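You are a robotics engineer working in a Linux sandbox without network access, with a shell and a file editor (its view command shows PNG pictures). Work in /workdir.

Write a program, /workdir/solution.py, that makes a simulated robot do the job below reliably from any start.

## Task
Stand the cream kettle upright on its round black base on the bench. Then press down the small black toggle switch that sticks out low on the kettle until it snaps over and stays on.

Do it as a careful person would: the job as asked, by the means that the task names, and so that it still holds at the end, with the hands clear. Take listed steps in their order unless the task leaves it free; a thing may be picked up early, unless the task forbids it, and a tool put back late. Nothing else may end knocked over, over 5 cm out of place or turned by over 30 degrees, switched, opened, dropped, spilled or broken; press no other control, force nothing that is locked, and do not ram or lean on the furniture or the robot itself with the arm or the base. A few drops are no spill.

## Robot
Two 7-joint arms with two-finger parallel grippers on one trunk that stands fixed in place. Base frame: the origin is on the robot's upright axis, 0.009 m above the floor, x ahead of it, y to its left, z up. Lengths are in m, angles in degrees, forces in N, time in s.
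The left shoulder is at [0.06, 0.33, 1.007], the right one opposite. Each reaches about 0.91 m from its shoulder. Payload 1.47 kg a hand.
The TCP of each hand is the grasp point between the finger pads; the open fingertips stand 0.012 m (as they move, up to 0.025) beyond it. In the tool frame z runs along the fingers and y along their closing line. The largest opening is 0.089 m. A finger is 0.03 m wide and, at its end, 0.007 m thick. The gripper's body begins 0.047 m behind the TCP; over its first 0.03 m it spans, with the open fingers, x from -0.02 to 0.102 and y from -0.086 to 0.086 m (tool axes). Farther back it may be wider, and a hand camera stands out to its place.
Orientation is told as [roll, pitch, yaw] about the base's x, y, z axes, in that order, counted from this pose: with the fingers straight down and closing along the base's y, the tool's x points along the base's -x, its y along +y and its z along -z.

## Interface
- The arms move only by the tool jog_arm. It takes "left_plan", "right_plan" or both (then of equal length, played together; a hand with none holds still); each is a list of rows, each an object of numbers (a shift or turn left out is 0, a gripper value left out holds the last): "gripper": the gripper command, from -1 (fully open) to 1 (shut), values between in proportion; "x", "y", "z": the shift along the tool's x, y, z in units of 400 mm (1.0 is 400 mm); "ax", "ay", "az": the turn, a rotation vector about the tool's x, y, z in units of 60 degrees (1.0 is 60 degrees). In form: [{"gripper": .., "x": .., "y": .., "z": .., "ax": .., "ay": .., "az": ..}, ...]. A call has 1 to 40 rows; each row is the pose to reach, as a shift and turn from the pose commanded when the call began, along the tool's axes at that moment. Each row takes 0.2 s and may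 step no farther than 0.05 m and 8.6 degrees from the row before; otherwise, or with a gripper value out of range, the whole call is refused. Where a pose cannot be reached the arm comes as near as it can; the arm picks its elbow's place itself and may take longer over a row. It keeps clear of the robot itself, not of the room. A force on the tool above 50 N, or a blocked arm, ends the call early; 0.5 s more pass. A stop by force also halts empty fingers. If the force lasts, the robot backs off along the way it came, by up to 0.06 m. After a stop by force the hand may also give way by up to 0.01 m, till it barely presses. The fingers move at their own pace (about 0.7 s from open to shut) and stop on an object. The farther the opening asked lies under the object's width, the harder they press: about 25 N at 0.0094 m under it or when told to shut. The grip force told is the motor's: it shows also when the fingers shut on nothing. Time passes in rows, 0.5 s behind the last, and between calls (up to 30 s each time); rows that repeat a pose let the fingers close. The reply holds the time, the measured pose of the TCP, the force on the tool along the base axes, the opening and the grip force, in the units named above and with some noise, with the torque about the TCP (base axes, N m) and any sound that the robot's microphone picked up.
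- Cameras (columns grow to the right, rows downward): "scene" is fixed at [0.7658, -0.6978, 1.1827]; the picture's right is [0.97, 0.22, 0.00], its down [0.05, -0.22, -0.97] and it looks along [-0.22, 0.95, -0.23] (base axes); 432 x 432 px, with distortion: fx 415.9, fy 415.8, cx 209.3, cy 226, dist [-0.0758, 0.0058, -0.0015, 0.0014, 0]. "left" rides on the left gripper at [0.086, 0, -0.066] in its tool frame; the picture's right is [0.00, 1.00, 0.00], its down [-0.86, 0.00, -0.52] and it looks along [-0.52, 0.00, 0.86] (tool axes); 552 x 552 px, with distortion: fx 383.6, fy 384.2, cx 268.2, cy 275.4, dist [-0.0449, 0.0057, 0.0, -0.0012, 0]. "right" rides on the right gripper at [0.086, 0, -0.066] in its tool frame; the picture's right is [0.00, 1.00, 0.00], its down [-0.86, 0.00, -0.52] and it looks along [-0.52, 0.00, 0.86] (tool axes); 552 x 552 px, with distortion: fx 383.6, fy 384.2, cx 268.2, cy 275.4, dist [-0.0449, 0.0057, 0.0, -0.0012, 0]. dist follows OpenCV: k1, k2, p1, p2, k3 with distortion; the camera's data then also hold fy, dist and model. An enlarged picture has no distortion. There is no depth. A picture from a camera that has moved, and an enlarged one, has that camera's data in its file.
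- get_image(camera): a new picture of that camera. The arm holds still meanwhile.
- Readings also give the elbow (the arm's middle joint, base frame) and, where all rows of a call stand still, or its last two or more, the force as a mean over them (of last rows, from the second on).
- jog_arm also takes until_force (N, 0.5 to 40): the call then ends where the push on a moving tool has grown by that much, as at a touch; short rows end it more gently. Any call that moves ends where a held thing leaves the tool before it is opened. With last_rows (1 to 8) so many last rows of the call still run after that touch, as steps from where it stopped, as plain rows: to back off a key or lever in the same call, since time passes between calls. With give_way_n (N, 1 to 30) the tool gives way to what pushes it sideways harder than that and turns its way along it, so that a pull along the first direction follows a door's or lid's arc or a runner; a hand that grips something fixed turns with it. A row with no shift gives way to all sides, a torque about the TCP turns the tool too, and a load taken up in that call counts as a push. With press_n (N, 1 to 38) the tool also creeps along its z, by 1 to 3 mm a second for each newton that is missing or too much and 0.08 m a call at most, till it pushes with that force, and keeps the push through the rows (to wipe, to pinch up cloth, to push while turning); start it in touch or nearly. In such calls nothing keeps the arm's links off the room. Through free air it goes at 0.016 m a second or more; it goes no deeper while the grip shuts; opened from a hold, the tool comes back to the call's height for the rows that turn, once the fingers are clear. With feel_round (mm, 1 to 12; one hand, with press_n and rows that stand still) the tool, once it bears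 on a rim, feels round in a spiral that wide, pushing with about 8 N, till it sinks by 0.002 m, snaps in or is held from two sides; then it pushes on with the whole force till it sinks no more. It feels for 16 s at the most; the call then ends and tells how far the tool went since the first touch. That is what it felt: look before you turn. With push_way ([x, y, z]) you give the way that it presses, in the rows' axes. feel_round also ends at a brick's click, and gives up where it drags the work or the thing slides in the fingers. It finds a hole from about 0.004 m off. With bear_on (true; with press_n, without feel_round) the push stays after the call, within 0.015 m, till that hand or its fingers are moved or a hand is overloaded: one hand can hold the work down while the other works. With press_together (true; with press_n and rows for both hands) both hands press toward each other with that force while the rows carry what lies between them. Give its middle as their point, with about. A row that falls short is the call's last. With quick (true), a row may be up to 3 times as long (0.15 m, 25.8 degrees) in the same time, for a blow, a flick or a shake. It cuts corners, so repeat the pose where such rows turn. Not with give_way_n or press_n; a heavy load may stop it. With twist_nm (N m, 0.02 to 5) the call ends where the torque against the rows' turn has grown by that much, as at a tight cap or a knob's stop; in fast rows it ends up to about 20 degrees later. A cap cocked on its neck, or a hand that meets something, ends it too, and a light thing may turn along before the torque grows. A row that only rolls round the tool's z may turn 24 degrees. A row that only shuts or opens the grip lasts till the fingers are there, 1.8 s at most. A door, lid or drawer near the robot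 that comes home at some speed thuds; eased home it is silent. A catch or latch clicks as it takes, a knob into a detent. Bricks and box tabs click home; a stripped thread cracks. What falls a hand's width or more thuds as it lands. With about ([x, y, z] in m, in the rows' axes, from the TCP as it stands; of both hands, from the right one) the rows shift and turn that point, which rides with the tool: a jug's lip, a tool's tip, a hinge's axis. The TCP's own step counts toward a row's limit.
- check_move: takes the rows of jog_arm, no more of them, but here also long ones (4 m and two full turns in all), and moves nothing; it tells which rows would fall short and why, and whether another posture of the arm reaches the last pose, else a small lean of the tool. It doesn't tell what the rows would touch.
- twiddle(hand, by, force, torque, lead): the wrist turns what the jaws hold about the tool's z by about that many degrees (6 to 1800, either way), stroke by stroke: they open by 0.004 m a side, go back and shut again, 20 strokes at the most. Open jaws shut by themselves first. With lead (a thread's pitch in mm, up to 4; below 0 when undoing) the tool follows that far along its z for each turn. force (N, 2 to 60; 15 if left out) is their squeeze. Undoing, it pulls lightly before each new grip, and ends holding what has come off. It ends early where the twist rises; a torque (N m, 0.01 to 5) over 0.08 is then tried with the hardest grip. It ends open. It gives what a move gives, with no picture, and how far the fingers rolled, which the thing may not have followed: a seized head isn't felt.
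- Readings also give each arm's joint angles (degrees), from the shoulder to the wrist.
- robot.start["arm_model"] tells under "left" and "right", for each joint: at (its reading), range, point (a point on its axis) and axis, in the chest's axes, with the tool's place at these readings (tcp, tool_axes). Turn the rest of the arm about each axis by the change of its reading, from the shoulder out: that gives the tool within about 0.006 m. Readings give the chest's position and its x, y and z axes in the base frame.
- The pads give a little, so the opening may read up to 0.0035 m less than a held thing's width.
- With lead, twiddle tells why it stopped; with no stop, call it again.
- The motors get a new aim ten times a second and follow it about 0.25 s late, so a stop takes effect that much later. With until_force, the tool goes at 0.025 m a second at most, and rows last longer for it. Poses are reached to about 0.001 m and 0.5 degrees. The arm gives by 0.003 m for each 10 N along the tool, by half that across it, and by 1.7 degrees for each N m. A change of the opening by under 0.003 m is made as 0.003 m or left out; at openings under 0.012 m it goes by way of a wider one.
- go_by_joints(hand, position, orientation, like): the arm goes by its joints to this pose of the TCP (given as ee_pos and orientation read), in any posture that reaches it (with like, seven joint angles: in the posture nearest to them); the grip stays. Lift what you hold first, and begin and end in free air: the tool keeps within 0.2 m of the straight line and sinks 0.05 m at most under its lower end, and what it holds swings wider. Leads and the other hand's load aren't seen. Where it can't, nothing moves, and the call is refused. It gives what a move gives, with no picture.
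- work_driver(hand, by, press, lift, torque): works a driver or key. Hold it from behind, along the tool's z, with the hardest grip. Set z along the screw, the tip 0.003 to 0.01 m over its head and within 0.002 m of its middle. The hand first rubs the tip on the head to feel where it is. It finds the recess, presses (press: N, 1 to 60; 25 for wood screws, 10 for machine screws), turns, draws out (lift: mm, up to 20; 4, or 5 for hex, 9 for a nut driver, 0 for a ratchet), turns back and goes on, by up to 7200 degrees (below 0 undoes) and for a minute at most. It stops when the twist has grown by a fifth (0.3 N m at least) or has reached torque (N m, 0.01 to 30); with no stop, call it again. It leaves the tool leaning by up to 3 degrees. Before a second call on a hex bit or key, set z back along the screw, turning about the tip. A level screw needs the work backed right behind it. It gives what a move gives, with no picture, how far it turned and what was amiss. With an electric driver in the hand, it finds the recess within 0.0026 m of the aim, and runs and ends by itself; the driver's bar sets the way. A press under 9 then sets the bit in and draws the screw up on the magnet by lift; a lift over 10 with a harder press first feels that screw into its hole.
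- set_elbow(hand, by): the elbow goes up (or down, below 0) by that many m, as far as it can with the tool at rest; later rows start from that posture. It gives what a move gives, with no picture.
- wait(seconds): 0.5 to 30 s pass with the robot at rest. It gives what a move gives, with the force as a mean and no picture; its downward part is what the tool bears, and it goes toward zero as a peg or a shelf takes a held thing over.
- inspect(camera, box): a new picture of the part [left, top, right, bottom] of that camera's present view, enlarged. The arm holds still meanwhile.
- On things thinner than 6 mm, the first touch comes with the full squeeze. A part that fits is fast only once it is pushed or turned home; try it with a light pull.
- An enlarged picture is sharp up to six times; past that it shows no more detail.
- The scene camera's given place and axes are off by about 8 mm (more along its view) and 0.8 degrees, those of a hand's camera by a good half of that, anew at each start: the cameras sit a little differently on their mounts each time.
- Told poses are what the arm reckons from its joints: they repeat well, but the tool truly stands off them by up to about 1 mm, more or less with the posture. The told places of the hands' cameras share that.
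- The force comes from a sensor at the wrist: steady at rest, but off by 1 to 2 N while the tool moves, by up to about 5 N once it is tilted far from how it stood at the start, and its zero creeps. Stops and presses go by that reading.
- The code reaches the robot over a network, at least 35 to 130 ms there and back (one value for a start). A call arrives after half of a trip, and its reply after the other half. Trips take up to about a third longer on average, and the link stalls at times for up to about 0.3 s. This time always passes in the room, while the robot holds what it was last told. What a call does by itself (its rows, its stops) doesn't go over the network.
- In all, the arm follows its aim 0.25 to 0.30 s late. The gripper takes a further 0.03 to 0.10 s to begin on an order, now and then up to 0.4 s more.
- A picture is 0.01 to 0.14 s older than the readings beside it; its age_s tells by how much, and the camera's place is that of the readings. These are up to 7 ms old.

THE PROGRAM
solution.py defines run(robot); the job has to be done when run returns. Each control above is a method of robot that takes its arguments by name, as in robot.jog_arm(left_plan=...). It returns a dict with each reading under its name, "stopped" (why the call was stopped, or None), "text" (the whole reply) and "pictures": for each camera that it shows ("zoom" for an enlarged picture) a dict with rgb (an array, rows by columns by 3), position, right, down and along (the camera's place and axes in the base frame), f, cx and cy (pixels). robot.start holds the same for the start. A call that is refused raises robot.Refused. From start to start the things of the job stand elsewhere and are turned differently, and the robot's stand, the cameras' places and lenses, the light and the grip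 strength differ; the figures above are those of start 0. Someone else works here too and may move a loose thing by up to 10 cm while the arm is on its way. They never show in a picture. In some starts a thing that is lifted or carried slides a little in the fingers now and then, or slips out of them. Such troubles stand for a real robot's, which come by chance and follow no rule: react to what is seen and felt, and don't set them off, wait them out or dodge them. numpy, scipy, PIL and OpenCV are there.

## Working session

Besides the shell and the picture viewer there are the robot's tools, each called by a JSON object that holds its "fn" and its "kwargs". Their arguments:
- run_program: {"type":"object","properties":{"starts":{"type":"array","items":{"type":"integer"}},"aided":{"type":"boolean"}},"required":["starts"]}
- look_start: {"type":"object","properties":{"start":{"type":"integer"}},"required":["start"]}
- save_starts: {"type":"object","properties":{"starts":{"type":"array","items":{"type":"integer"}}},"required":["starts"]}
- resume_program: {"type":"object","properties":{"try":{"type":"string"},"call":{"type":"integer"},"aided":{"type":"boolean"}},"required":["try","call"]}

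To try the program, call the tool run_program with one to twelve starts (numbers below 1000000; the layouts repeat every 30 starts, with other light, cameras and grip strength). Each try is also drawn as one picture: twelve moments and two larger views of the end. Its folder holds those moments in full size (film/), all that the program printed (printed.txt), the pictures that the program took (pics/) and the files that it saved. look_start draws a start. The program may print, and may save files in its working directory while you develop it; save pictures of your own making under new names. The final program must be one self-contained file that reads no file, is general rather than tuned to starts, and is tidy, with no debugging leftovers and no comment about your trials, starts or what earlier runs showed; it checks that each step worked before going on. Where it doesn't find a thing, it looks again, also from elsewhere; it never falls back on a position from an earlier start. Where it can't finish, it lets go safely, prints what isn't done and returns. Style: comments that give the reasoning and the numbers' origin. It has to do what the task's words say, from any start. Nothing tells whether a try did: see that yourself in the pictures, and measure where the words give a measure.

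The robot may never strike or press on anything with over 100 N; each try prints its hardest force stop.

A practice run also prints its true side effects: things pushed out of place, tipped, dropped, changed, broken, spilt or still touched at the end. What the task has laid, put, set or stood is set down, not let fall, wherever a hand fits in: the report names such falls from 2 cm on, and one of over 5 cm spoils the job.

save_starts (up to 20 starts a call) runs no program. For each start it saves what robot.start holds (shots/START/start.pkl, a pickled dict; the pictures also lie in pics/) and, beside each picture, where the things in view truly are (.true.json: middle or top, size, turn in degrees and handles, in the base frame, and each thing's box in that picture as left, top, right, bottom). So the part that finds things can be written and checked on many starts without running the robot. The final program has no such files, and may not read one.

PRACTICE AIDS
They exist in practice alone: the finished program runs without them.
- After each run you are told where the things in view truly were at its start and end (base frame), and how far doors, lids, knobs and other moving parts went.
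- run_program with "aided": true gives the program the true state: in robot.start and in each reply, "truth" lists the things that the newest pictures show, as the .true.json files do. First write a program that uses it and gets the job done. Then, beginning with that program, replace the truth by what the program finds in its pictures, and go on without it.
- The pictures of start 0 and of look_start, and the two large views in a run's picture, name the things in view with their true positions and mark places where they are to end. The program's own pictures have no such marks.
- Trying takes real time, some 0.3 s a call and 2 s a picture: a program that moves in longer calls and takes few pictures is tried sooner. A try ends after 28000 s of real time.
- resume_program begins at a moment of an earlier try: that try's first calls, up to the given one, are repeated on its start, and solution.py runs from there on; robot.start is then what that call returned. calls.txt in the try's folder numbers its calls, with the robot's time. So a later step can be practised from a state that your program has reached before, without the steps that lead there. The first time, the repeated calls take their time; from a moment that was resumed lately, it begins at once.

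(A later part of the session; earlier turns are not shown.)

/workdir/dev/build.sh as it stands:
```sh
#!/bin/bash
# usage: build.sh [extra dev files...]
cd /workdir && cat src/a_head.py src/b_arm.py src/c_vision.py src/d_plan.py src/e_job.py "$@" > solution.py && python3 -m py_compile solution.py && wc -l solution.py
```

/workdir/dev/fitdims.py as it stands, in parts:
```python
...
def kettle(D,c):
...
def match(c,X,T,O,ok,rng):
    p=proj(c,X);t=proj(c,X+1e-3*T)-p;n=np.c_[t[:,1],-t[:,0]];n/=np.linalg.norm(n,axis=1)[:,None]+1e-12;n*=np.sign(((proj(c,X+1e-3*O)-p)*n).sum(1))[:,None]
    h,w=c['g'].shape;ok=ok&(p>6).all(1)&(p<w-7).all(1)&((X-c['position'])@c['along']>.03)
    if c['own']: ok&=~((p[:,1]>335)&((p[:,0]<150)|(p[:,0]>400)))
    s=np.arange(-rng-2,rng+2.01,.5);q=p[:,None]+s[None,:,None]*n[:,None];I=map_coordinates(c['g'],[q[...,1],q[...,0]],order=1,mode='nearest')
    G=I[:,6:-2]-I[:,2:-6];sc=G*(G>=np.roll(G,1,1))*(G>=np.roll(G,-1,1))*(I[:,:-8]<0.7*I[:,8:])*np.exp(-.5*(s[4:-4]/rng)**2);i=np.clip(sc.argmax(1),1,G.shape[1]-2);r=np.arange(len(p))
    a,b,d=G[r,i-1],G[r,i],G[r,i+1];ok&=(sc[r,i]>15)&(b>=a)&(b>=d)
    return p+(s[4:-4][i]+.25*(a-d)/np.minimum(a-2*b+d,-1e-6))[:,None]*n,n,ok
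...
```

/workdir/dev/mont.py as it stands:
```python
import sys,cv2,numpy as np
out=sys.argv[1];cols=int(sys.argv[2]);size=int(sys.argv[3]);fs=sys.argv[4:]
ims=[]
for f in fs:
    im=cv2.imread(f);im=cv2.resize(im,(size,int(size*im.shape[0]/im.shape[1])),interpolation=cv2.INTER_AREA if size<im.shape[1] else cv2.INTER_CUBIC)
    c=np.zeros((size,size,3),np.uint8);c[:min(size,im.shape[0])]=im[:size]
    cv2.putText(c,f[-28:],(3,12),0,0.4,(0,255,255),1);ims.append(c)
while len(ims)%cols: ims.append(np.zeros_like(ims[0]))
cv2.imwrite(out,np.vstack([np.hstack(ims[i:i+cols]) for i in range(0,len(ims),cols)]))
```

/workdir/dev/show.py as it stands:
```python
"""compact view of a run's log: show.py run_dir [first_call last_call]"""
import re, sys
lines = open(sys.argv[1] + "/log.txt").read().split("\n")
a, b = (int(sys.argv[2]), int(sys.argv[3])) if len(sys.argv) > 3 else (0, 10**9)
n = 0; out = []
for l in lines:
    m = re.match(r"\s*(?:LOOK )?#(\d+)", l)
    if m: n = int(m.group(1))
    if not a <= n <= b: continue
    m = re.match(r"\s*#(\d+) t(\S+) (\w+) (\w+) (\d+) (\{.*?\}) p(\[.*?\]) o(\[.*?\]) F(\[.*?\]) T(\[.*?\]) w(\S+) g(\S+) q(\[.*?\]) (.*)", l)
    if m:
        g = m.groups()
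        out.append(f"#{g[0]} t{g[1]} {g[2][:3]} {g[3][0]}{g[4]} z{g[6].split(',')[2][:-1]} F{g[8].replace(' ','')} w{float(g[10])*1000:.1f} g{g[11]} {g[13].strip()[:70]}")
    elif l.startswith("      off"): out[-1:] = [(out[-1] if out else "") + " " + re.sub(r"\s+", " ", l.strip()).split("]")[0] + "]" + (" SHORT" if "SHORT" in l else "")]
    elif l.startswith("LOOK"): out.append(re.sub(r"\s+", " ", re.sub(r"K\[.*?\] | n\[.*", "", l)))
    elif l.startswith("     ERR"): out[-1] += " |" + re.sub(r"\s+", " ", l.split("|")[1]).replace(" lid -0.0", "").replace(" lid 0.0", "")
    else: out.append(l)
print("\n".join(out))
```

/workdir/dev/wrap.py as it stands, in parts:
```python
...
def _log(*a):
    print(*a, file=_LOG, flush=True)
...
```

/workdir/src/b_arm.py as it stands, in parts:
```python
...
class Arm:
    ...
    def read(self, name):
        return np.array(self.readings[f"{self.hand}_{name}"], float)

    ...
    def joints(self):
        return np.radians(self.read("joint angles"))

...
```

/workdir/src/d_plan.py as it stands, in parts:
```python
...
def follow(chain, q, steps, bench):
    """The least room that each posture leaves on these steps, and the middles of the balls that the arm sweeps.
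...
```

```bash
cd /workdir && cat >> dev/wrap.py <<'E'
_clutter = clutter; _NC = [0]
def clutter(views, kettle):
    import pickle
    pts = _clutter(views, kettle); _NC[0] += 1
    im = np.full((300, 300, 3), 255, np.uint8)
    for p in (pts - kettle.p) * 500: cv2.circle(im, (int(150 - p[1]), int(150 - p[0])), 2, (0, 0, 0), -1)
    cv2.circle(im, (150, 150), 39, (0, 0, 255), 1); cv2.imwrite(f"clutter{_NC[0]}.png", im)
    if _NC[0] == 1:
        pickle.dump(([{k: (tuple(v) if isinstance(v, Pose) else v.astype(np.float16) if k in ("rgb", "grey") else v) for k, v in w.__dict__.items() if k not in ("dark", "pale")} for w in views], tuple(kettle)), open("views.pkl", "wb"))
    return pts
_manages = manages
def manages(arm, steps, bench):
    _log(f"ROOM {follow(arm.chain, arm.joints[None], steps, bench)[0][0]:.2f}")
    return _manages(arm, steps, bench)
E
cat > dev/sum.py <<'E'
"""one block per run: plans, troubles, rooms, worst lag, tilt, seat offset"""
import sys,glob,re
import numpy as np
for d in sorted(glob.glob(sys.argv[1]),key=lambda d:int(d.split('start')[1])):
    try: L=open(d+'/log.txt').read().split('\n')
    except FileNotFoundError: continue
    out=[];lag=0;w=[]
    for i,l in enumerate(L):
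        if l.startswith('PLAN'): f=l.split();out.append(f"\n   {f[1]} {f[2][0]} d{l.split('dip ')[1].split()[0]} plan {l.split('room ')[1].split()[0]}:")
        elif l.startswith('ROOM'): out.append(l[5:])
        elif l.startswith('TROUBLE') or 'REFUSED' in l or 'check_move' in l: out.append('!'+l.strip()[:90])
        elif l.startswith('LOOK') and 'FAILED' in l: out.append('!'+l[:22])
        m=re.match(r"\s*#(\d+) t(\S+) (\w+) (\w+) (\d+) (\{.*?\}) p(\[.*?\]) o(\[.*?\]) F(\[.*?\]) T(\[.*?\]) w(\S+) g(\S+) q(\[.*?\]) (.*)", l)
        if m:
            g=m.groups();F=eval(g[8])
            if g[2]=='jog_arm':
                off=np.linalg.norm([float(x) for x in L[i+1].split('[')[1].split(']')[0].split()]) if L[i+1].startswith('      off') else 0
                if 'stopped' in g[13] and g[4]!='25': out.append(f'(#{g[0]} stop F{F} w{g[10]} g{g[11]})')
                elif 'stopped' not in g[13] and off>6: out.append(f'(#{g[0]} off {off:.0f})')
            if 'heard' in g[13]: out.append(f"[#{g[0]} {g[13].split('heard: ')[1][:-2]} {F[2]}]")
    e=[l for l in L if 'true rel' in l]
    print(d.split('/')[1],(re.sub(r'\s+',' ',e[-1].split('|')[1]) if e else ''),' '.join(out))
E
dev/build.sh dev/wrap.py
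```

```text
1449 solution.py
```

{"fn": "run_program", "kwargs": {"starts": [17,11,4,27,1,2,3,5,6,7,9,10], "aided": true}}

```text
start 17: the program ran to its end; ended at 204 s after 137 calls; force stops 0; side effects: none; picture: runs/013_start17/film.png
truly, at the start (base frame, m): kettle middle [0.778, 0.133, 0.95], turned -13.0 degrees; kettle base top [0.681, -0.169, 0.869], turned 4.0 degrees; kettle switch middle [0.779, 0.034, 0.874], turned to -0.0 degrees (shut 0.0, open 14.0); kettle lid middle [0.751, 0.14, 1.051], turned to -0.0 degrees (shut 0.0, open 82.0); kettle base middle [0.681, -0.169, 0.863], turned -176.0 degrees
truly, at the end (base frame, m): kettle middle [0.66, -0.193, 0.966], turned -130.0 degrees; kettle switch middle [0.572, -0.149, 0.881], turned to 14.0 degrees (shut 0.0, open 14.0); kettle lid middle [0.678, -0.172, 1.067], turned to -0.0 degrees (shut 0.0, open 82.0); kettle base middle [0.681, -0.169, 0.863], turned -176.0 degrees
truly, parts that move: kettle switch turns from 0 (shut) to 14 (open) degrees: -0 at the start, -0 to 14 on the way, 14 at the end; kettle lid turns from 0 (shut) to 82 (open) degrees: -0 at the start, -0 to -0 on the way, -0 at the end; microwave timer dial turns from 0 (shut) to 300 (open) degrees: 0 at the start, 0 to 0 on the way, 0 at the end; microwave power dial turns from 0 (shut) to 180 (open) degrees: 180 at the start, 180 to 180 on the way, 180 at the end; tea bench right drawer slides from 0 (shut) to 370 (open) mm: 51.7 at the start, 51.7 to 51.7 on the way, 51.7 at the end
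Done: the kettle stands on its base and its switch is on.

start 11: the program ran to its end; ended at 212 s after 148 calls; force stops 0; side effects: none; picture: runs/013_start11/film.png
truly, at the start (base frame, m): kettle middle [0.912, 0.166, 0.952], turned -85.0 degrees; kettle base top [0.716, -0.284, 0.87], turned -152.0 degrees; kettle switch middle [0.817, 0.133, 0.876], turned to -0.0 degrees (shut 0.0, open 14.0); lid middle [0.675, 0.352, 0.913], turned -87.0 degrees
truly, at the end (base frame, m): kettle middle [0.701, -0.312, 0.968], turned -121.0 degrees; kettle switch middle [0.606, -0.284, 0.882], turned to 14.0 degrees (shut 0.0, open 14.0); kettle lid middle [0.715, -0.288, 1.069], turned to -0.0 degrees (shut 0.0, open 82.0); kettle base middle [0.716, -0.284, 0.865], turned 28.0 degrees
truly, parts that move: kettle switch turns from 0 (shut) to 14 (open) degrees: -0 at the start, -0 to 14 on the way, 14 at the end; kettle lid turns from 0 (shut) to 82 (open) degrees: -0 at the start, -0 to -0 on the way, -0 at the end; microwave power dial turns from 0 (shut) to 180 (open) degrees: 180 at the start, 180 to 180 on the way, 180 at the end; microwave timer dial turns from 0 (shut) to 300 (open) degrees: 0 at the start, 0 to 0 on the way, 0 at the end; tea bench left drawer slides from 0 (shut) to 370 (open) mm: 0 at the start, 0 to 0 on the way, 0 at the end; microwave door turns from 0 (shut) to 100 (open) degrees: 0 at the start, 0 to 0 on the way, 0 at the end; tea bench right drawer slides from 0 (shut) to 370 (open) mm: 50 at the start, 50 to 50 on the way, 50 at the end
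Done: the kettle stands on its base and its switch is on.

start 4: the program ran to its end; ended at 299 s after 236 calls; force stops 0; side effects: none; picture: runs/013_start4/film.png
truly, at the start (base frame, m): kettle middle [0.87, 0.172, 0.951], turned -101.0 degrees; kettle base top [0.912, -0.205, 0.87], turned -85.0 degrees; kettle switch middle [0.77, 0.166, 0.875], turned to -0.0 degrees (shut 0.0, open 14.0)
truly, at the end (base frame, m): kettle middle [0.895, -0.23, 0.967], turned -121.0 degrees; kettle switch middle [0.801, -0.201, 0.882], turned to 14.0 degrees (shut 0.0, open 14.0); kettle lid middle [0.909, -0.207, 1.068], turned to -0.0 degrees (shut 0.0, open 82.0)
truly, parts that move: kettle switch turns from 0 (shut) to 14 (open) degrees: -0 at the start, -0 to 14 on the way, 14 at the end; kettle lid turns from 0 (shut) to 82 (open) degrees: -0 at the start, -0 to -0 on the way, -0 at the end; tea bench right drawer slides from 0 (shut) to 370 (open) mm: 69.8 at the start, 69.8 to 69.8 on the way, 69.8 at the end
Done: the kettle stands on its base and its switch is on.

start 27: the program ran to its end; ended at 181 s after 141 calls; force stops 0; side effects: none; picture: runs/013_start27/film.png
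truly, at the start (base frame, m): kettle middle [0.742, -0.424, 0.943], turned 37.0 degrees; kettle base top [0.376, -0.657, 0.862], turned -146.0 degrees; kettle switch middle [0.819, -0.487, 0.867], turned to -0.0 degrees (shut 0.0, open 14.0); kettle lid middle [0.719, -0.441, 1.044], turned to -0.0 degrees (shut 0.0, open 82.0); kettle base middle [0.376, -0.657, 0.856], turned 34.0 degrees
truly, at the end (base frame, m): kettle middle [0.408, -0.661, 0.959], turned -11.0 degrees; kettle switch middle [0.412, -0.759, 0.874], turned to 14.0 degrees (shut 0.0, open 14.0); kettle lid middle [0.38, -0.655, 1.06], turned to -0.0 degrees (shut 0.0, open 82.0); kettle base middle [0.376, -0.657, 0.856], turned 34.0 degrees; flask cup middle [0.468, -1.019, 1.077], turned 43.0 degrees; vacuum flask middle [0.468, -1.019, 0.971], turned 43.0 degrees
truly, parts that move: kettle switch turns from 0 (shut) to 14 (open) degrees: -0 at the start, -0 to 14 on the way, 14 at the end; kettle lid turns from 0 (shut) to 82 (open) degrees: -0 at the start, -0 to -0 on the way, -0 at the end; microwave power dial turns from 0 (shut) to 180 (open) degrees: 180 at the start, 180 to 180 on the way, 180 at the end; microwave timer dial turns from 0 (shut) to 300 (open) degrees: 0 at the start, 0 to 0 on the way, 0 at the end; tea bench left drawer slides from 0 (shut) to 370 (open) mm: 0 at the start, 0 to 0 on the way, 0 at the end; tea bench right drawer slides from 0 (shut) to 370 (open) mm: 0 at the start, 0 to 0 on the way, 0 at the end
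Looking again: the arm finds no way to the kettle.
Looking again: the arm finds no way to the kettle.
Looking again: the arm finds no way to the kettle.
Done: the kettle stands on its base and its switch is on.

start 1: the program ran to its end; ended at 146 s after 112 calls; force stops 0; side effects: none; picture: runs/013_start1/film.png
truly, at the start (base frame, m): kettle middle [0.742, 0.073, 0.948], turned -171.0 degrees; kettle base top [0.753, -0.17, 0.867], turned -103.0 degrees; kettle switch middle [0.703, 0.164, 0.872], turned to -0.0 degrees (shut 0.0, open 14.0); kettle lid middle [0.77, 0.077, 1.049], turned to -0.0 degrees (shut 0.0, open 82.0)
truly, at the end (base frame, m): kettle middle [0.721, -0.174, 0.964], turned -170.0 degrees; kettle switch middle [0.682, -0.083, 0.879], turned to 14.0 degrees (shut 0.0, open 14.0); kettle lid middle [0.749, -0.17, 1.065], turned to -0.0 degrees (shut 0.0, open 82.0); kettle base middle [0.753, -0.169, 0.862], turned 77.0 degrees
truly, parts that move: kettle switch turns from 0 (shut) to 14 (open) degrees: -0 at the start, -0 to 14 on the way, 14 at the end; kettle lid turns from 0 (shut) to 82 (open) degrees: -0 at the start, -0 to -0 on the way, -0 at the end; tea bench right drawer slides from 0 (shut) to 370 (open) mm: 33.5 at the start, 33.5 to 33.5 on the way, 33.5 at the end
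Done: the kettle stands on its base and its switch is on.

start 2: the program ran to its end; ended at 148 s after 107 calls; force stops 0; side effects: none; picture: runs/013_start2/film.png
truly, at the start (base frame, m): kettle middle [0.692, 0.178, 0.948], turned -114.0 degrees; kettle base top [0.714, -0.121, 0.867], turned 98.0 degrees; kettle switch middle [0.594, 0.195, 0.872], turned to -0.0 degrees (shut 0.0, open 14.0); kettle lid middle [0.704, 0.203, 1.049], turned to -0.0 degrees (shut 0.0, open 82.0); kettle base middle [0.714, -0.121, 0.861], turned -82.0 degrees
truly, at the end (base frame, m): kettle middle [0.69, -0.141, 0.964], turned -141.0 degrees; kettle switch middle [0.612, -0.081, 0.879], turned to 14.0 degrees (shut 0.0, open 14.0); kettle lid middle [0.713, -0.124, 1.065], turned to -0.0 degrees (shut 0.0, open 82.0); kettle base middle [0.714, -0.121, 0.861], turned -82.0 degrees
truly, parts that move: kettle switch turns from 0 (shut) to 14 (open) degrees: -0 at the start, -0 to 14 on the way, 14 at the end; kettle lid turns from 0 (shut) to 82 (open) degrees: -0 at the start, -0 to -0 on the way, -0 at the end; tea bench right drawer slides from 0 (shut) to 370 (open) mm: 50.6 at the start, 50.6 to 50.6 on the way, 50.6 at the end
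Done: the kettle stands on its base and its switch is on.

start 3: the program ran to its end; ended at 154 s after 114 calls; force stops 0; side effects: none; picture: runs/013_start3/film.png
truly, at the start (base frame, m): kettle middle [0.755, 0.273, 0.951], turned -127.0 degrees; kettle base top [0.635, -0.037, 0.87], turned 166.0 degrees; kettle switch middle [0.664, 0.312, 0.875], turned to -0.0 degrees (shut 0.0, open 14.0)
truly, at the end (base frame, m): kettle middle [0.615, -0.062, 0.967], turned -130.0 degrees; kettle switch middle [0.527, -0.018, 0.882], turned to 14.0 degrees (shut 0.0, open 14.0); kettle lid middle [0.633, -0.041, 1.068], turned to -0.0 degrees (shut 0.0, open 82.0); kettle base middle [0.635, -0.037, 0.865], turned -14.0 degrees
truly, parts that move: kettle switch turns from 0 (shut) to 14 (open) degrees: -0 at the start, -0 to 14 on the way, 14 at the end; kettle lid turns from 0 (shut) to 82 (open) degrees: -0 at the start, -0 to -0 on the way, -0 at the end; tea bench right drawer slides from 0 (shut) to 370 (open) mm: 0 at the start, 0 to 0 on the way, 0 at the end
Done: the kettle stands on its base and its switch is on.

start 5: the program ran to its end; ended at 147 s after 114 calls; force stops 0; side effects: none; picture: runs/013_start5/film.png
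truly, at the start (base frame, m): kettle middle [0.674, 0.135, 0.946], turned -156.0 degrees; kettle base top [0.776, -0.133, 0.865], turned 97.0 degrees; kettle switch middle [0.613, 0.213, 0.87], turned to -0.0 degrees (shut 0.0, open 14.0); kettle lid middle [0.7, 0.146, 1.047], turned to -0.0 degrees (shut 0.0, open 82.0); lid middle [0.656, 0.387, 0.907], turned -85.0 degrees
truly, at the end (base frame, m): kettle middle [0.748, -0.149, 0.962], turned -151.0 degrees; kettle switch middle [0.681, -0.077, 0.877], turned to 14.0 degrees (shut 0.0, open 14.0); kettle lid middle [0.773, -0.136, 1.063], turned to -0.0 degrees (shut 0.0, open 82.0); kettle base middle [0.776, -0.133, 0.86], turned -83.0 degrees
truly, parts that move: kettle switch turns from 0 (shut) to 14 (open) degrees: -0 at the start, -0 to 14 on the way, 14 at the end; kettle lid turns from 0 (shut) to 82 (open) degrees: -0 at the start, -0 to -0 on the way, -0 at the end; tea bench right drawer slides from 0 (shut) to 370 (open) mm: 43.2 at the start, 43.2 to 43.2 on the way, 43.2 at the end
Done: the kettle stands on its base and its switch is on.

start 6: the program ran to its end; ended at 188 s after 139 calls; force stops 0; side effects: none; picture: runs/013_start6/film.png
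truly, at the start (base frame, m): kettle middle [0.773, 0.036, 0.945], turned -173.0 degrees; kettle base top [0.846, -0.235, 0.864], turned 143.0 degrees; kettle switch middle [0.737, 0.129, 0.869], turned to -0.0 degrees (shut 0.0, open 14.0)
truly, at the end (base frame, m): kettle middle [0.817, -0.224, 0.961], turned 161.0 degrees; kettle switch middle [0.826, -0.126, 0.876], turned to 14.0 degrees (shut 0.0, open 14.0); kettle lid middle [0.843, -0.234, 1.062], turned to -0.0 degrees (shut 0.0, open 82.0)
truly, parts that move: kettle switch turns from 0 (shut) to 14 (open) degrees: -0 at the start, -0 to 14 on the way, 14 at the end; kettle lid turns from 0 (shut) to 82 (open) degrees: -0 at the start, -0 to -0 on the way, -0 at the end; tea bench right drawer slides from 0 (shut) to 370 (open) mm: 54.5 at the start, 54.5 to 54.5 on the way, 54.5 at the end
Looking again: the pictures don't show both kettle and base.
Done: the kettle stands on its base and its switch is on.

start 7: the program ran to its end; ended at 150 s after 112 calls; force stops 0; side effects: none; picture: runs/013_start7/film.png
truly, at the start (base frame, m): kettle middle [0.642, -0.018, 0.943], turned -165.0 degrees; kettle base top [0.729, -0.295, 0.862], turned -92.0 degrees; kettle switch middle [0.594, 0.069, 0.867], turned to -0.0 degrees (shut 0.0, open 14.0); kettle lid middle [0.669, -0.011, 1.044], turned to -0.0 degrees (shut 0.0, open 82.0)
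truly, at the end (base frame, m): kettle middle [0.697, -0.287, 0.959], turned 170.0 degrees; kettle switch middle [0.69, -0.189, 0.874], turned to 14.0 degrees (shut 0.0, open 14.0); kettle lid middle [0.724, -0.292, 1.06], turned to -0.0 degrees (shut 0.0, open 82.0); kettle base middle [0.729, -0.295, 0.856], turned 87.0 degrees
truly, parts that move: kettle switch turns from 0 (shut) to 14 (open) degrees: -0 at the start, -0 to 14 on the way, 14 at the end; kettle lid turns from 0 (shut) to 82 (open) degrees: -0 at the start, -0 to -0 on the way, -0 at the end; tea bench right drawer slides from 0 (shut) to 370 (open) mm: 0 at the start, 0 to 0 on the way, 0 at the end
Done: the kettle stands on its base and its switch is on.

start 9: the program ran to its end; ended at 152 s after 118 calls; force stops 0; side effects: none; picture: runs/013_start9/film.png
truly, at the start (base frame, m): kettle middle [0.728, 0.117, 0.947], turned -69.0 degrees; kettle base top [0.772, -0.299, 0.866], turned -95.0 degrees; kettle switch middle [0.647, 0.059, 0.871], turned to -0.0 degrees (shut 0.0, open 14.0); kettle lid middle [0.719, 0.143, 1.048], turned to -0.0 degrees (shut 0.0, open 82.0)
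truly, at the end (base frame, m): kettle middle [0.782, -0.329, 0.963], turned -69.0 degrees; kettle switch middle [0.701, -0.385, 0.878], turned to 14.0 degrees (shut 0.0, open 14.0); kettle lid middle [0.772, -0.303, 1.064], turned to -0.0 degrees (shut 0.0, open 82.0); kettle base middle [0.772, -0.299, 0.861], turned 85.0 degrees
truly, parts that move: kettle switch turns from 0 (shut) to 14 (open) degrees: -0 at the start, -0 to 14 on the way, 14 at the end; kettle lid turns from 0 (shut) to 82 (open) degrees: -0 at the start, -0 to -0 on the way, -0 at the end; tea bench right drawer slides from 0 (shut) to 370 (open) mm: 0 at the start, 0 to 0 on the way, 0 at the end
Done: the kettle stands on its base and its switch is on.

start 10: the program ran to its end; ended at 165 s after 116 calls; force stops 0; side effects: none; picture: runs/013_start10/film.png
truly, at the start (base frame, m): kettle middle [0.713, -0.086, 0.944], turned -10.0 degrees; kettle base top [0.705, -0.337, 0.863], turned -96.0 degrees; kettle switch middle [0.72, -0.185, 0.868], turned to -0.0 degrees (shut 0.0, open 14.0); kettle lid middle [0.686, -0.08, 1.045], turned to -0.0 degrees (shut 0.0, open 82.0)
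truly, at the end (base frame, m): kettle middle [0.729, -0.359, 0.96], turned -39.0 degrees; kettle switch middle [0.688, -0.448, 0.875], turned to 14.0 degrees (shut 0.0, open 14.0); kettle lid middle [0.708, -0.341, 1.061], turned to -0.0 degrees (shut 0.0, open 82.0); kettle base middle [0.705, -0.337, 0.857], turned 84.0 degrees
truly, parts that move: kettle switch turns from 0 (shut) to 14 (open) degrees: -0 at the start, -0 to 14 on the way, 14 at the end; kettle lid turns from 0 (shut) to 82 (open) degrees: -0 at the start, -0 to -0 on the way, -0 at the end; tea bench right drawer slides from 0 (shut) to 370 (open) mm: 0 at the start, 0 to 0 on the way, 0 at the end
Looking again: the arm came into a posture that does not suit the move.
Done: the kettle stands on its base and its switch is on.
```

```bash
cd /workdir; python3 dev/sum.py 'runs/013*'; grep -B3 -A3 FAILED runs/013_start6/log.txt | cut -c1-250; ls runs/013_start6/pics | grep png | tr '\n' ' '; python3 dev/mont.py dev/m1.png 6 200 runs/013_start*/clutter1.png
```

```text
013_start1  true rel[-0.8 1.5 15.6] tilt 0 sw 14.0 lid -0.0 
   carry l d10 plan 0.68: 0.67 0.80 0.67 0.99 0.99 
   press l d45 plan 1.00: 1.00 [#96 click 3.9]
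013_start2  true rel[ 0.7 -0.4 15.6] tilt 0 sw 14.0 lid -0.0 
   carry l d22 plan 1.00: 0.95 1.00 1.00 0.96 0.97 
   press l d45 plan 1.00: 1.00 [#93 click 5.6]
013_start3  true rel[ 0.2 -0.8 15.6] tilt 0 sw 14.0 lid -0.0 
   carry l d22 plan 0.78: 0.79 0.92 1.00 1.00 1.00 
   press l d45 plan 1.00: 1.00 [#98 click 6.4]
013_start4  true rel[-0.7 2.2 15.6] tilt 0 sw 14.0 lid -0.0 
   carry l d10 plan 0.61: 0.59 0.69 0.81 
   carry r d10 plan 0.95: 0.99 1.00 1.00 1.00 1.00 
   carry r d10 plan 1.00: 1.00 1.00 1.00 1.00 
   press r d45 plan 1.00: 1.00 [#220 click 5.9]
013_start5  true rel[-0.3 -0.8 15.6] tilt 0 sw 14.0 lid -0.0 
   carry l d22 plan 0.67: 0.66 0.69 0.86 1.00 1.00 
   press l d45 plan 1.00: 1.00 [#98 click 5.3]
013_start6  true rel[ 0.8 0.6 15.6] tilt 0 sw 14.0 lid -0.0 
   carry r d10 plan 0.52: 0.32 !LOOK #30 5v 1.3s FAILE !TROUBLE the pictures don't show both kettle and base 
   carry r d-0 plan 0.46: 0.44 0.43 0.41 0.82 
   press r d45 plan 1.00: 1.00 [#123 click 3.9]
013_start7  true rel[-0.8 2.9 15.6] tilt 0 sw 14.0 lid -0.0 
   carry r d10 plan 0.85: 0.70 0.65 0.74 0.91 
   press l d45 plan 1.00: 1.00 [#96 click 3.4]
013_start9  true rel[-1.4 -0.5 15.6] tilt 0 sw 14.0 lid -0.0 
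   carry r d22 plan 1.00: 0.94 1.00 1.00 1.00 1.00 
   press r d45 plan 1.00: 1.00 [#102 click 5.5]
013_start10  true rel[-0.9 -2.3 15.6] tilt 0 sw 14.0 lid -0.0 
   carry r d10 plan 0.51: -0.18 !TROUBLE the arm came into a posture that does not suit the move 
   carry r d10 plan 0.63: 0.63 0.61 0.80 0.83 
   press r d45 plan 1.00: 1.00 [#102 click 5.7]
013_start11  true rel[ 1.2 -0.9 16.6] tilt 0 sw 14.0 lid -0.0 
   slide l d30 plan 0.93: 0.93 
   carry r d10 plan 0.39: 0.27 0.39 0.35 0.37 0.41 0.41 
   press r d45 plan 1.00: 1.00 [#132 click 3.3]
013_start17  true rel[-0.6 0.2 15.6] tilt 0 sw 14.0 lid -0.0 
   slide r d30 plan 0.81: 0.86 
   carry l d10 plan 0.46: 0.42 0.41 0.52 0.75 0.67 
   press r d45 plan 0.98: 1.00 [#121 click 7.7]
013_start27  true rel[ 0.8 2. 15.7] tilt 0 sw 14.0 lid -0.0 
   carry r d10 plan 1.00: 0.87 0.93 0.94 1.00 1.00 
   press r d45 plan 0.73: !#83 go_by_joints REFUSED it found no way there; nothing moved !TROUBLE the arm finds no way to the kettle 
   press r d55 plan 0.92: !#93 go_by_joints REFUSED it found no way there; nothing moved !TROUBLE the arm finds no way to the kettle 
   press r d35 plan 0.88: !#103 go_by_joints REFUSED it found no way there; nothing moved !TROUBLE the arm finds no way to the kettle 
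   press r d45 plan 0.69: 1.00 (#126 off 6) [#126 click 8.9]
  #24 t28.2 wait right 0 {} p[0.691, -0.0596, 0.9911] o[68.4, 61.3, -12.2] F[1.9, 0.6, 0.4] T[-0.07, 0.05, 0.29] w0.06 g0.1 q[148, -68, -114, 73, 26, 63, -128]  
  #25 t32.0 jog_arm right 3 {'until_force': 6.0} p[0.6815, 0.0195, 0.9767] o[68.4, 61.4, -12.1] F[1.9, 0.3, 0.2] T[-0.03, 0.04, 0.28] w0.06 g0.1 q[156, -68, -115, 74, 28, 55, -129]  
      off [ 0.7  0.1 -0.3] [ 0.  -0.2  0.1] 
LOOK #30 5v 1.3s FAILED K[802.2  37.7 851.4] yaw -172.9 tilt 0.1 rel[-41.6 273.6   0.2] sw 0.3 seated False sup [0.9, 0.88, 0.87, 0.89] n[334 450  63 184]
     ERR K[-2.1 -2.3  4.4] yaw 0.1 B[-2.2 -0.9  3.8] | true rel[-41.7 275.   -0.4] tilt 0 sw -0.0 lid -0.0
  #31 t35.0 wait right 0 {} p[0.6817, 0.0192, 0.977] o[68.4, 61.3, -12.2] F[2.1, 0.6, 0.4] T[-0.06, 0.05, 0.31] w0.06 g0.0 q[156, -68, -115, 74, 28, 55, -129]  
  #32 t36.4 jog_arm right 4 {} p[0.6818, 0.0192, 0.977] o[68.4, 61.3, -12.2] F[2.1, 0.5, 0.4] T[-0.07, 0.05, 0.31] w0.06 g0.0 q[156, -68, -115, 74, 28, 55, -129]  
000_left.png 000_right.png 000_scene.png 004_left.png 005_right.png 006_scene.png 007_zoom.png 008_zoom.png 009_zoom.png 014_left.png 015_right.png 016_scene.png 017_zoom.png 018_zoom.png 019_zoom.png 022_left.png 023_right.png 024_scene.png 025_zoom.png 026_zoom.png 030_left.png 031_right.png 032_scene.png 033_zoom.png 034_zoom.png 044_left.png 045_right.png 046_scene.png 047_zoom.png 048_zoom.png 049_zoom.png 055_left.png 056_right.png 057_scene.png 058_zoom.png 059_zoom.png 062_left.png 063_right.png 064_scene.png 065_zoom.png 066_zoom.png 070_left.png 071_right.png 072_scene.png 073_zoom.png 074_zoom.png 080_left.png 081_right.png 082_scene.png 083_zoom.png 084_zoom.png 089_left.png 090_right.png 091_scene.png 092_zoom.png 093_zoom.png 097_left.png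 098_right.png 099_scene.png 100_zoom.png 101_zoom.png 117_left.png 118_right.png 119_scene.png 120_zoom.png 121_zoom.png 122_zoom.png 127_left.png 128_right.png 129_scene.png 130_zoom.png 131_zoom.png 132_zoom.png 135_left.png 136_right.png 137_scene.png 138_zoom.png 139_zoom.png 145_left.png 146_right.png 147_scene.png 148_zoom.png 149_zoom.png 154_left.png 155_right.png 156_scene.png 157_zoom.png 158_zoom.png 159_zoom.png 
```

View /workdir/dev/m1.png

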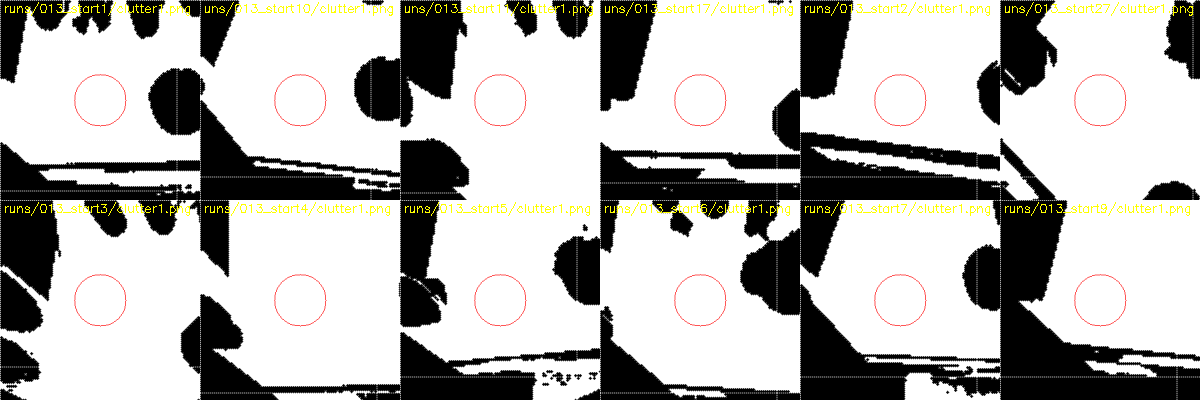

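```bash
cd /workdir && python3 dev/show.py runs/013_start4 112 146 | cut -c1-230| grep -v " wai "; python3 dev/show.py runs/013_start4 196 236 | grep LOOK | cut -c1-200;  grep -E "^PLAN|go_by" runs/013_start27/log.txt | sed -E 's/ F\[.* q/ q/' | cut -c1-170 | sed -n '6,32p'; python3 dev/mont.py dev/m1.png 5 300 runs/013_start6/pics/03[0-4]*.png
```

```text
LOOK #112 5v 0.1s ok yaw -118.2 tilt 0.9 rel[-4.7 2.5 28.5] sw 0.3 seated False sup [0.71, 0.85, 0.9, 0.82] | true rel[-6.2 6.8 28.7] tilt 1 sw 0.0
ROOM 1.00
#114 t145.7 jog r1 z 1.0149 F[0.8,0.7,-13.9] w40.8 g24.0  off [ 1.4 2.4 -0.5]
LOOK #120 5v 0.1s ok yaw -120.0 tilt 0.3 rel[-1.3 1.4 27.7] sw 0.3 seated False sup [0.7, 0.86, 0.89, 0.82] | true rel[-2.6 4.4 27.5] tilt 0 sw 0.0
#122 t151.9 jog r25 z 1.0023 F[1.0,-1.1,-6.6] w40.8 g23.7 stopped in row 12 (right hand): the force on the tool changed by as mu off [ 1.3 1.9 36.9] SHORT
#124 t153.9 jog r1 z 1.0023 F[0.8,-1.6,-5.6] w40.8 g22.9  off [0. 0.2 1.5]
#126 t155.9 jog r1 z 1.0022 F[0.7,-2.4,-2.3] w40.8 g23.7  off [-0.1 0. 2.9]
#128 t160.4 jog r4 z 0.9982 F[1.1,0.7,0.1] w59.5 g0.0  off [-1.1 -1.6 -1.1]
#129 t164.5 jog r4 z 1.0028 F[0.9,0.5,-0.1] w59.5 g0.1  off [ 0.1 -0.4 -3.2]
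#130 t173.3 jog r7 z 1.2014 F[1.1,0.5,0.1] w59.5 g0.0  off [ 1.2 1.4 -3.2]
#131 t175.0 go_ l0 z 1.2337 F[0.2,-0.4,0.5] w59.5 g0.0 
#132 t179.2 go_ r0 z 1.2197 F[0.6,0.0,-0.4] w59.5 g0.2 
LOOK #138 6v 0.1s ok yaw -119.7 tilt 0.2 rel[-2.4 4.8 16.5] sw -0.5 seated False sup [0.74, 0.96, 0.9, 0.86] | true rel[-2.2 5.7 15.7] tilt 0 sw 0.0
PLAN carry right goal [ 911. -206.  871.] yaw -120 course 90 dip 10 room 1.00 q[ -51.   22.   80.  101. -108.   62.  128.]
#139 t181.5 go_ l0 z 1.2348 F[0.4,-0.3,0.2] w59.5 g0.0 
#140 t182.9 jog r4 z 1.2194 F[0.4,0.3,-0.2] w59.5 g0.1  off [-0.1 -0.1 -0.3]
#141 t187.0 go_ r0 z 1.2047 F[0.7,0.4,0.1] w59.5 g0.1 
LOOK #203 6v 0.1s ok yaw -121.1 tilt 0.1 rel[-1.1 1.2 16.5] sw -0.5 seated True sup [0.74, 0.96, 0.9, 0.84] | true rel[-0.6 2.3 15.7] tilt 0 sw 0.0
LOOK #212 6v 0.2s ok yaw -121.0 tilt 0.0 rel[-1.4 1.3 16.6] sw -0.2 seated True sup [0.81, 0.96, 0.92, 0.82] | true rel[-0.8 2.1 15.6] tilt 0 sw 0.0
LOOK #218 5v 0.1s ok yaw -121.1 tilt 0.1 rel[-1.3 1. 16.5] sw -0.2 seated True sup [0.76, 0.92, 0.91, 0.78] | true rel[-0.8 2.1 15.6] tilt 0 sw 0.0
LOOK #227 5v 0.1s ok yaw -121.1 tilt 0.1 rel[-1.5 1.2 16.5] sw 14.0 seated True sup [0.76, 0.92, 0.88, 0.79] | true rel[-0.9 2.1 15.6] tilt 0 sw 14.0
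LOOK #236 6v 0.1s ok yaw -121.0 tilt 0.1 rel[-1.2 1.2 16.5] sw 13.9 seated True sup [0.81, 0.96, 0.87, 0.88] | true rel[-0.7 2.2 15.6] tilt 0 sw 14.0
  #74 t100.9 go_by_joints left 0 {} p[0.3465, -0.0331, 1.2331] o[0.1, -34.6, -87.2] q[9, -21, 23, 103, 37, 77, 123]  
  #75 t106.4 go_by_joints right 0 {} p[0.3673, -0.6456, 1.1485] o[0.2, 18.4, -45.5] q[-93, 25, 68, 67, -18, 120, -164]  
PLAN press right goal [ 377. -654.  864.] yaw -11 course 30 dip 45 room 0.73 q[151.  -2. 130.  88.  46.  96. -96.]
  #81 t109.8 go_by_joints left 0 {} p[0.4245, 0.1411, 1.242] o[-0.1, -39.4, -93.5] q[7, -16, -2, 98, 39, 95, 96]  
  #83 go_by_joints REFUSED it found no way there; nothing moved
  #84 t113.7 go_by_joints left 0 {} p[0.2097, -0.1359, 1.2266] o[-0.1, -32.1, -72.1] q[-16, -46, 49, 102, 54, 82, 145]  
  #85 t114.6 go_by_joints right 0 {} p[0.3672, -0.6455, 1.1485] o[0.2, 18.4, -45.5] q[-93, 25, 68, 67, -18, 120, -164]  
PLAN press right goal [ 377. -654.  864.] yaw -11 course 45 dip 55 room 0.92 q[ 138.  -18.  138.   66.   46.  112. -104.]
  #91 t117.9 go_by_joints left 0 {} p[0.425, 0.1413, 1.2406] o[-0.1, -39.3, -93.3] q[-10, -16, 11, 97, 43, 98, 93]  
  #93 go_by_joints REFUSED it found no way there; nothing moved
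  #94 t122.2 go_by_joints left 0 {} p[0.21, -0.1347, 1.2273] o[0.2, -32.0, -72.3] q[-15, -46, 49, 102, 53, 82, 145]  
  #95 t123.2 go_by_joints right 0 {} p[0.3678, -0.6453, 1.1472] o[0.1, 18.4, -45.5] q[-93, 25, 68, 68, -18, 120, -164]  
PLAN press right goal [ 377. -654.  864.] yaw -11 course 45 dip 35 room 0.88 q[ 136.  -28.  121.   68.   74.  127. -111.]
  #101 t126.6 go_by_joints left 0 {} p[0.4257, 0.1422, 1.2409] o[-0.1, -39.7, -93.3] q[-11, -16, 12, 97, 43, 98, 93]  
  #103 go_by_joints REFUSED it found no way there; nothing moved
  #104 t130.1 go_by_joints left 0 {} p[0.2098, -0.1346, 1.2267] o[0.2, -32.2, -72.2] q[-15, -46, 49, 102, 53, 81, 146]  
  #105 t131.0 go_by_joints right 0 {} p[0.3678, -0.6451, 1.1473] o[0.2, 18.4, -45.6] q[-93, 25, 69, 68, -18, 120, -164]  
PLAN press right goal [ 377. -654.  864.] yaw -11 course 45 dip 45 room 0.69 q[ 55. -59. -71.  71. -20.  99. -63.]
  #111 t134.4 go_by_joints left 0 {} p[0.2828, -0.0966, 1.2296] o[-0.2, -33.4, -80.6] q[-16, -35, 46, 103, 51, 81, 130]  
  #113 t139.9 go_by_joints right 0 {} p[0.3337, -0.7548, 1.197] o[0.1, 45.1, -145.9] q[51, -44, -87, 72, -1, 96, -75]  
  #135 t177.3 go_by_joints left 0 {} p[0.2096, -0.1349, 1.2249] o[0.1, -32.2, -72.4] q[-14, -45, 49, 103, 52, 80, 146]  
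  #136 t179.7 go_by_joints right 0 {} p[0.367, -0.646, 1.1451] o[0.2, 18.2, -45.7] q[82, -42, -85, 67, -35, 126, -150]  
```

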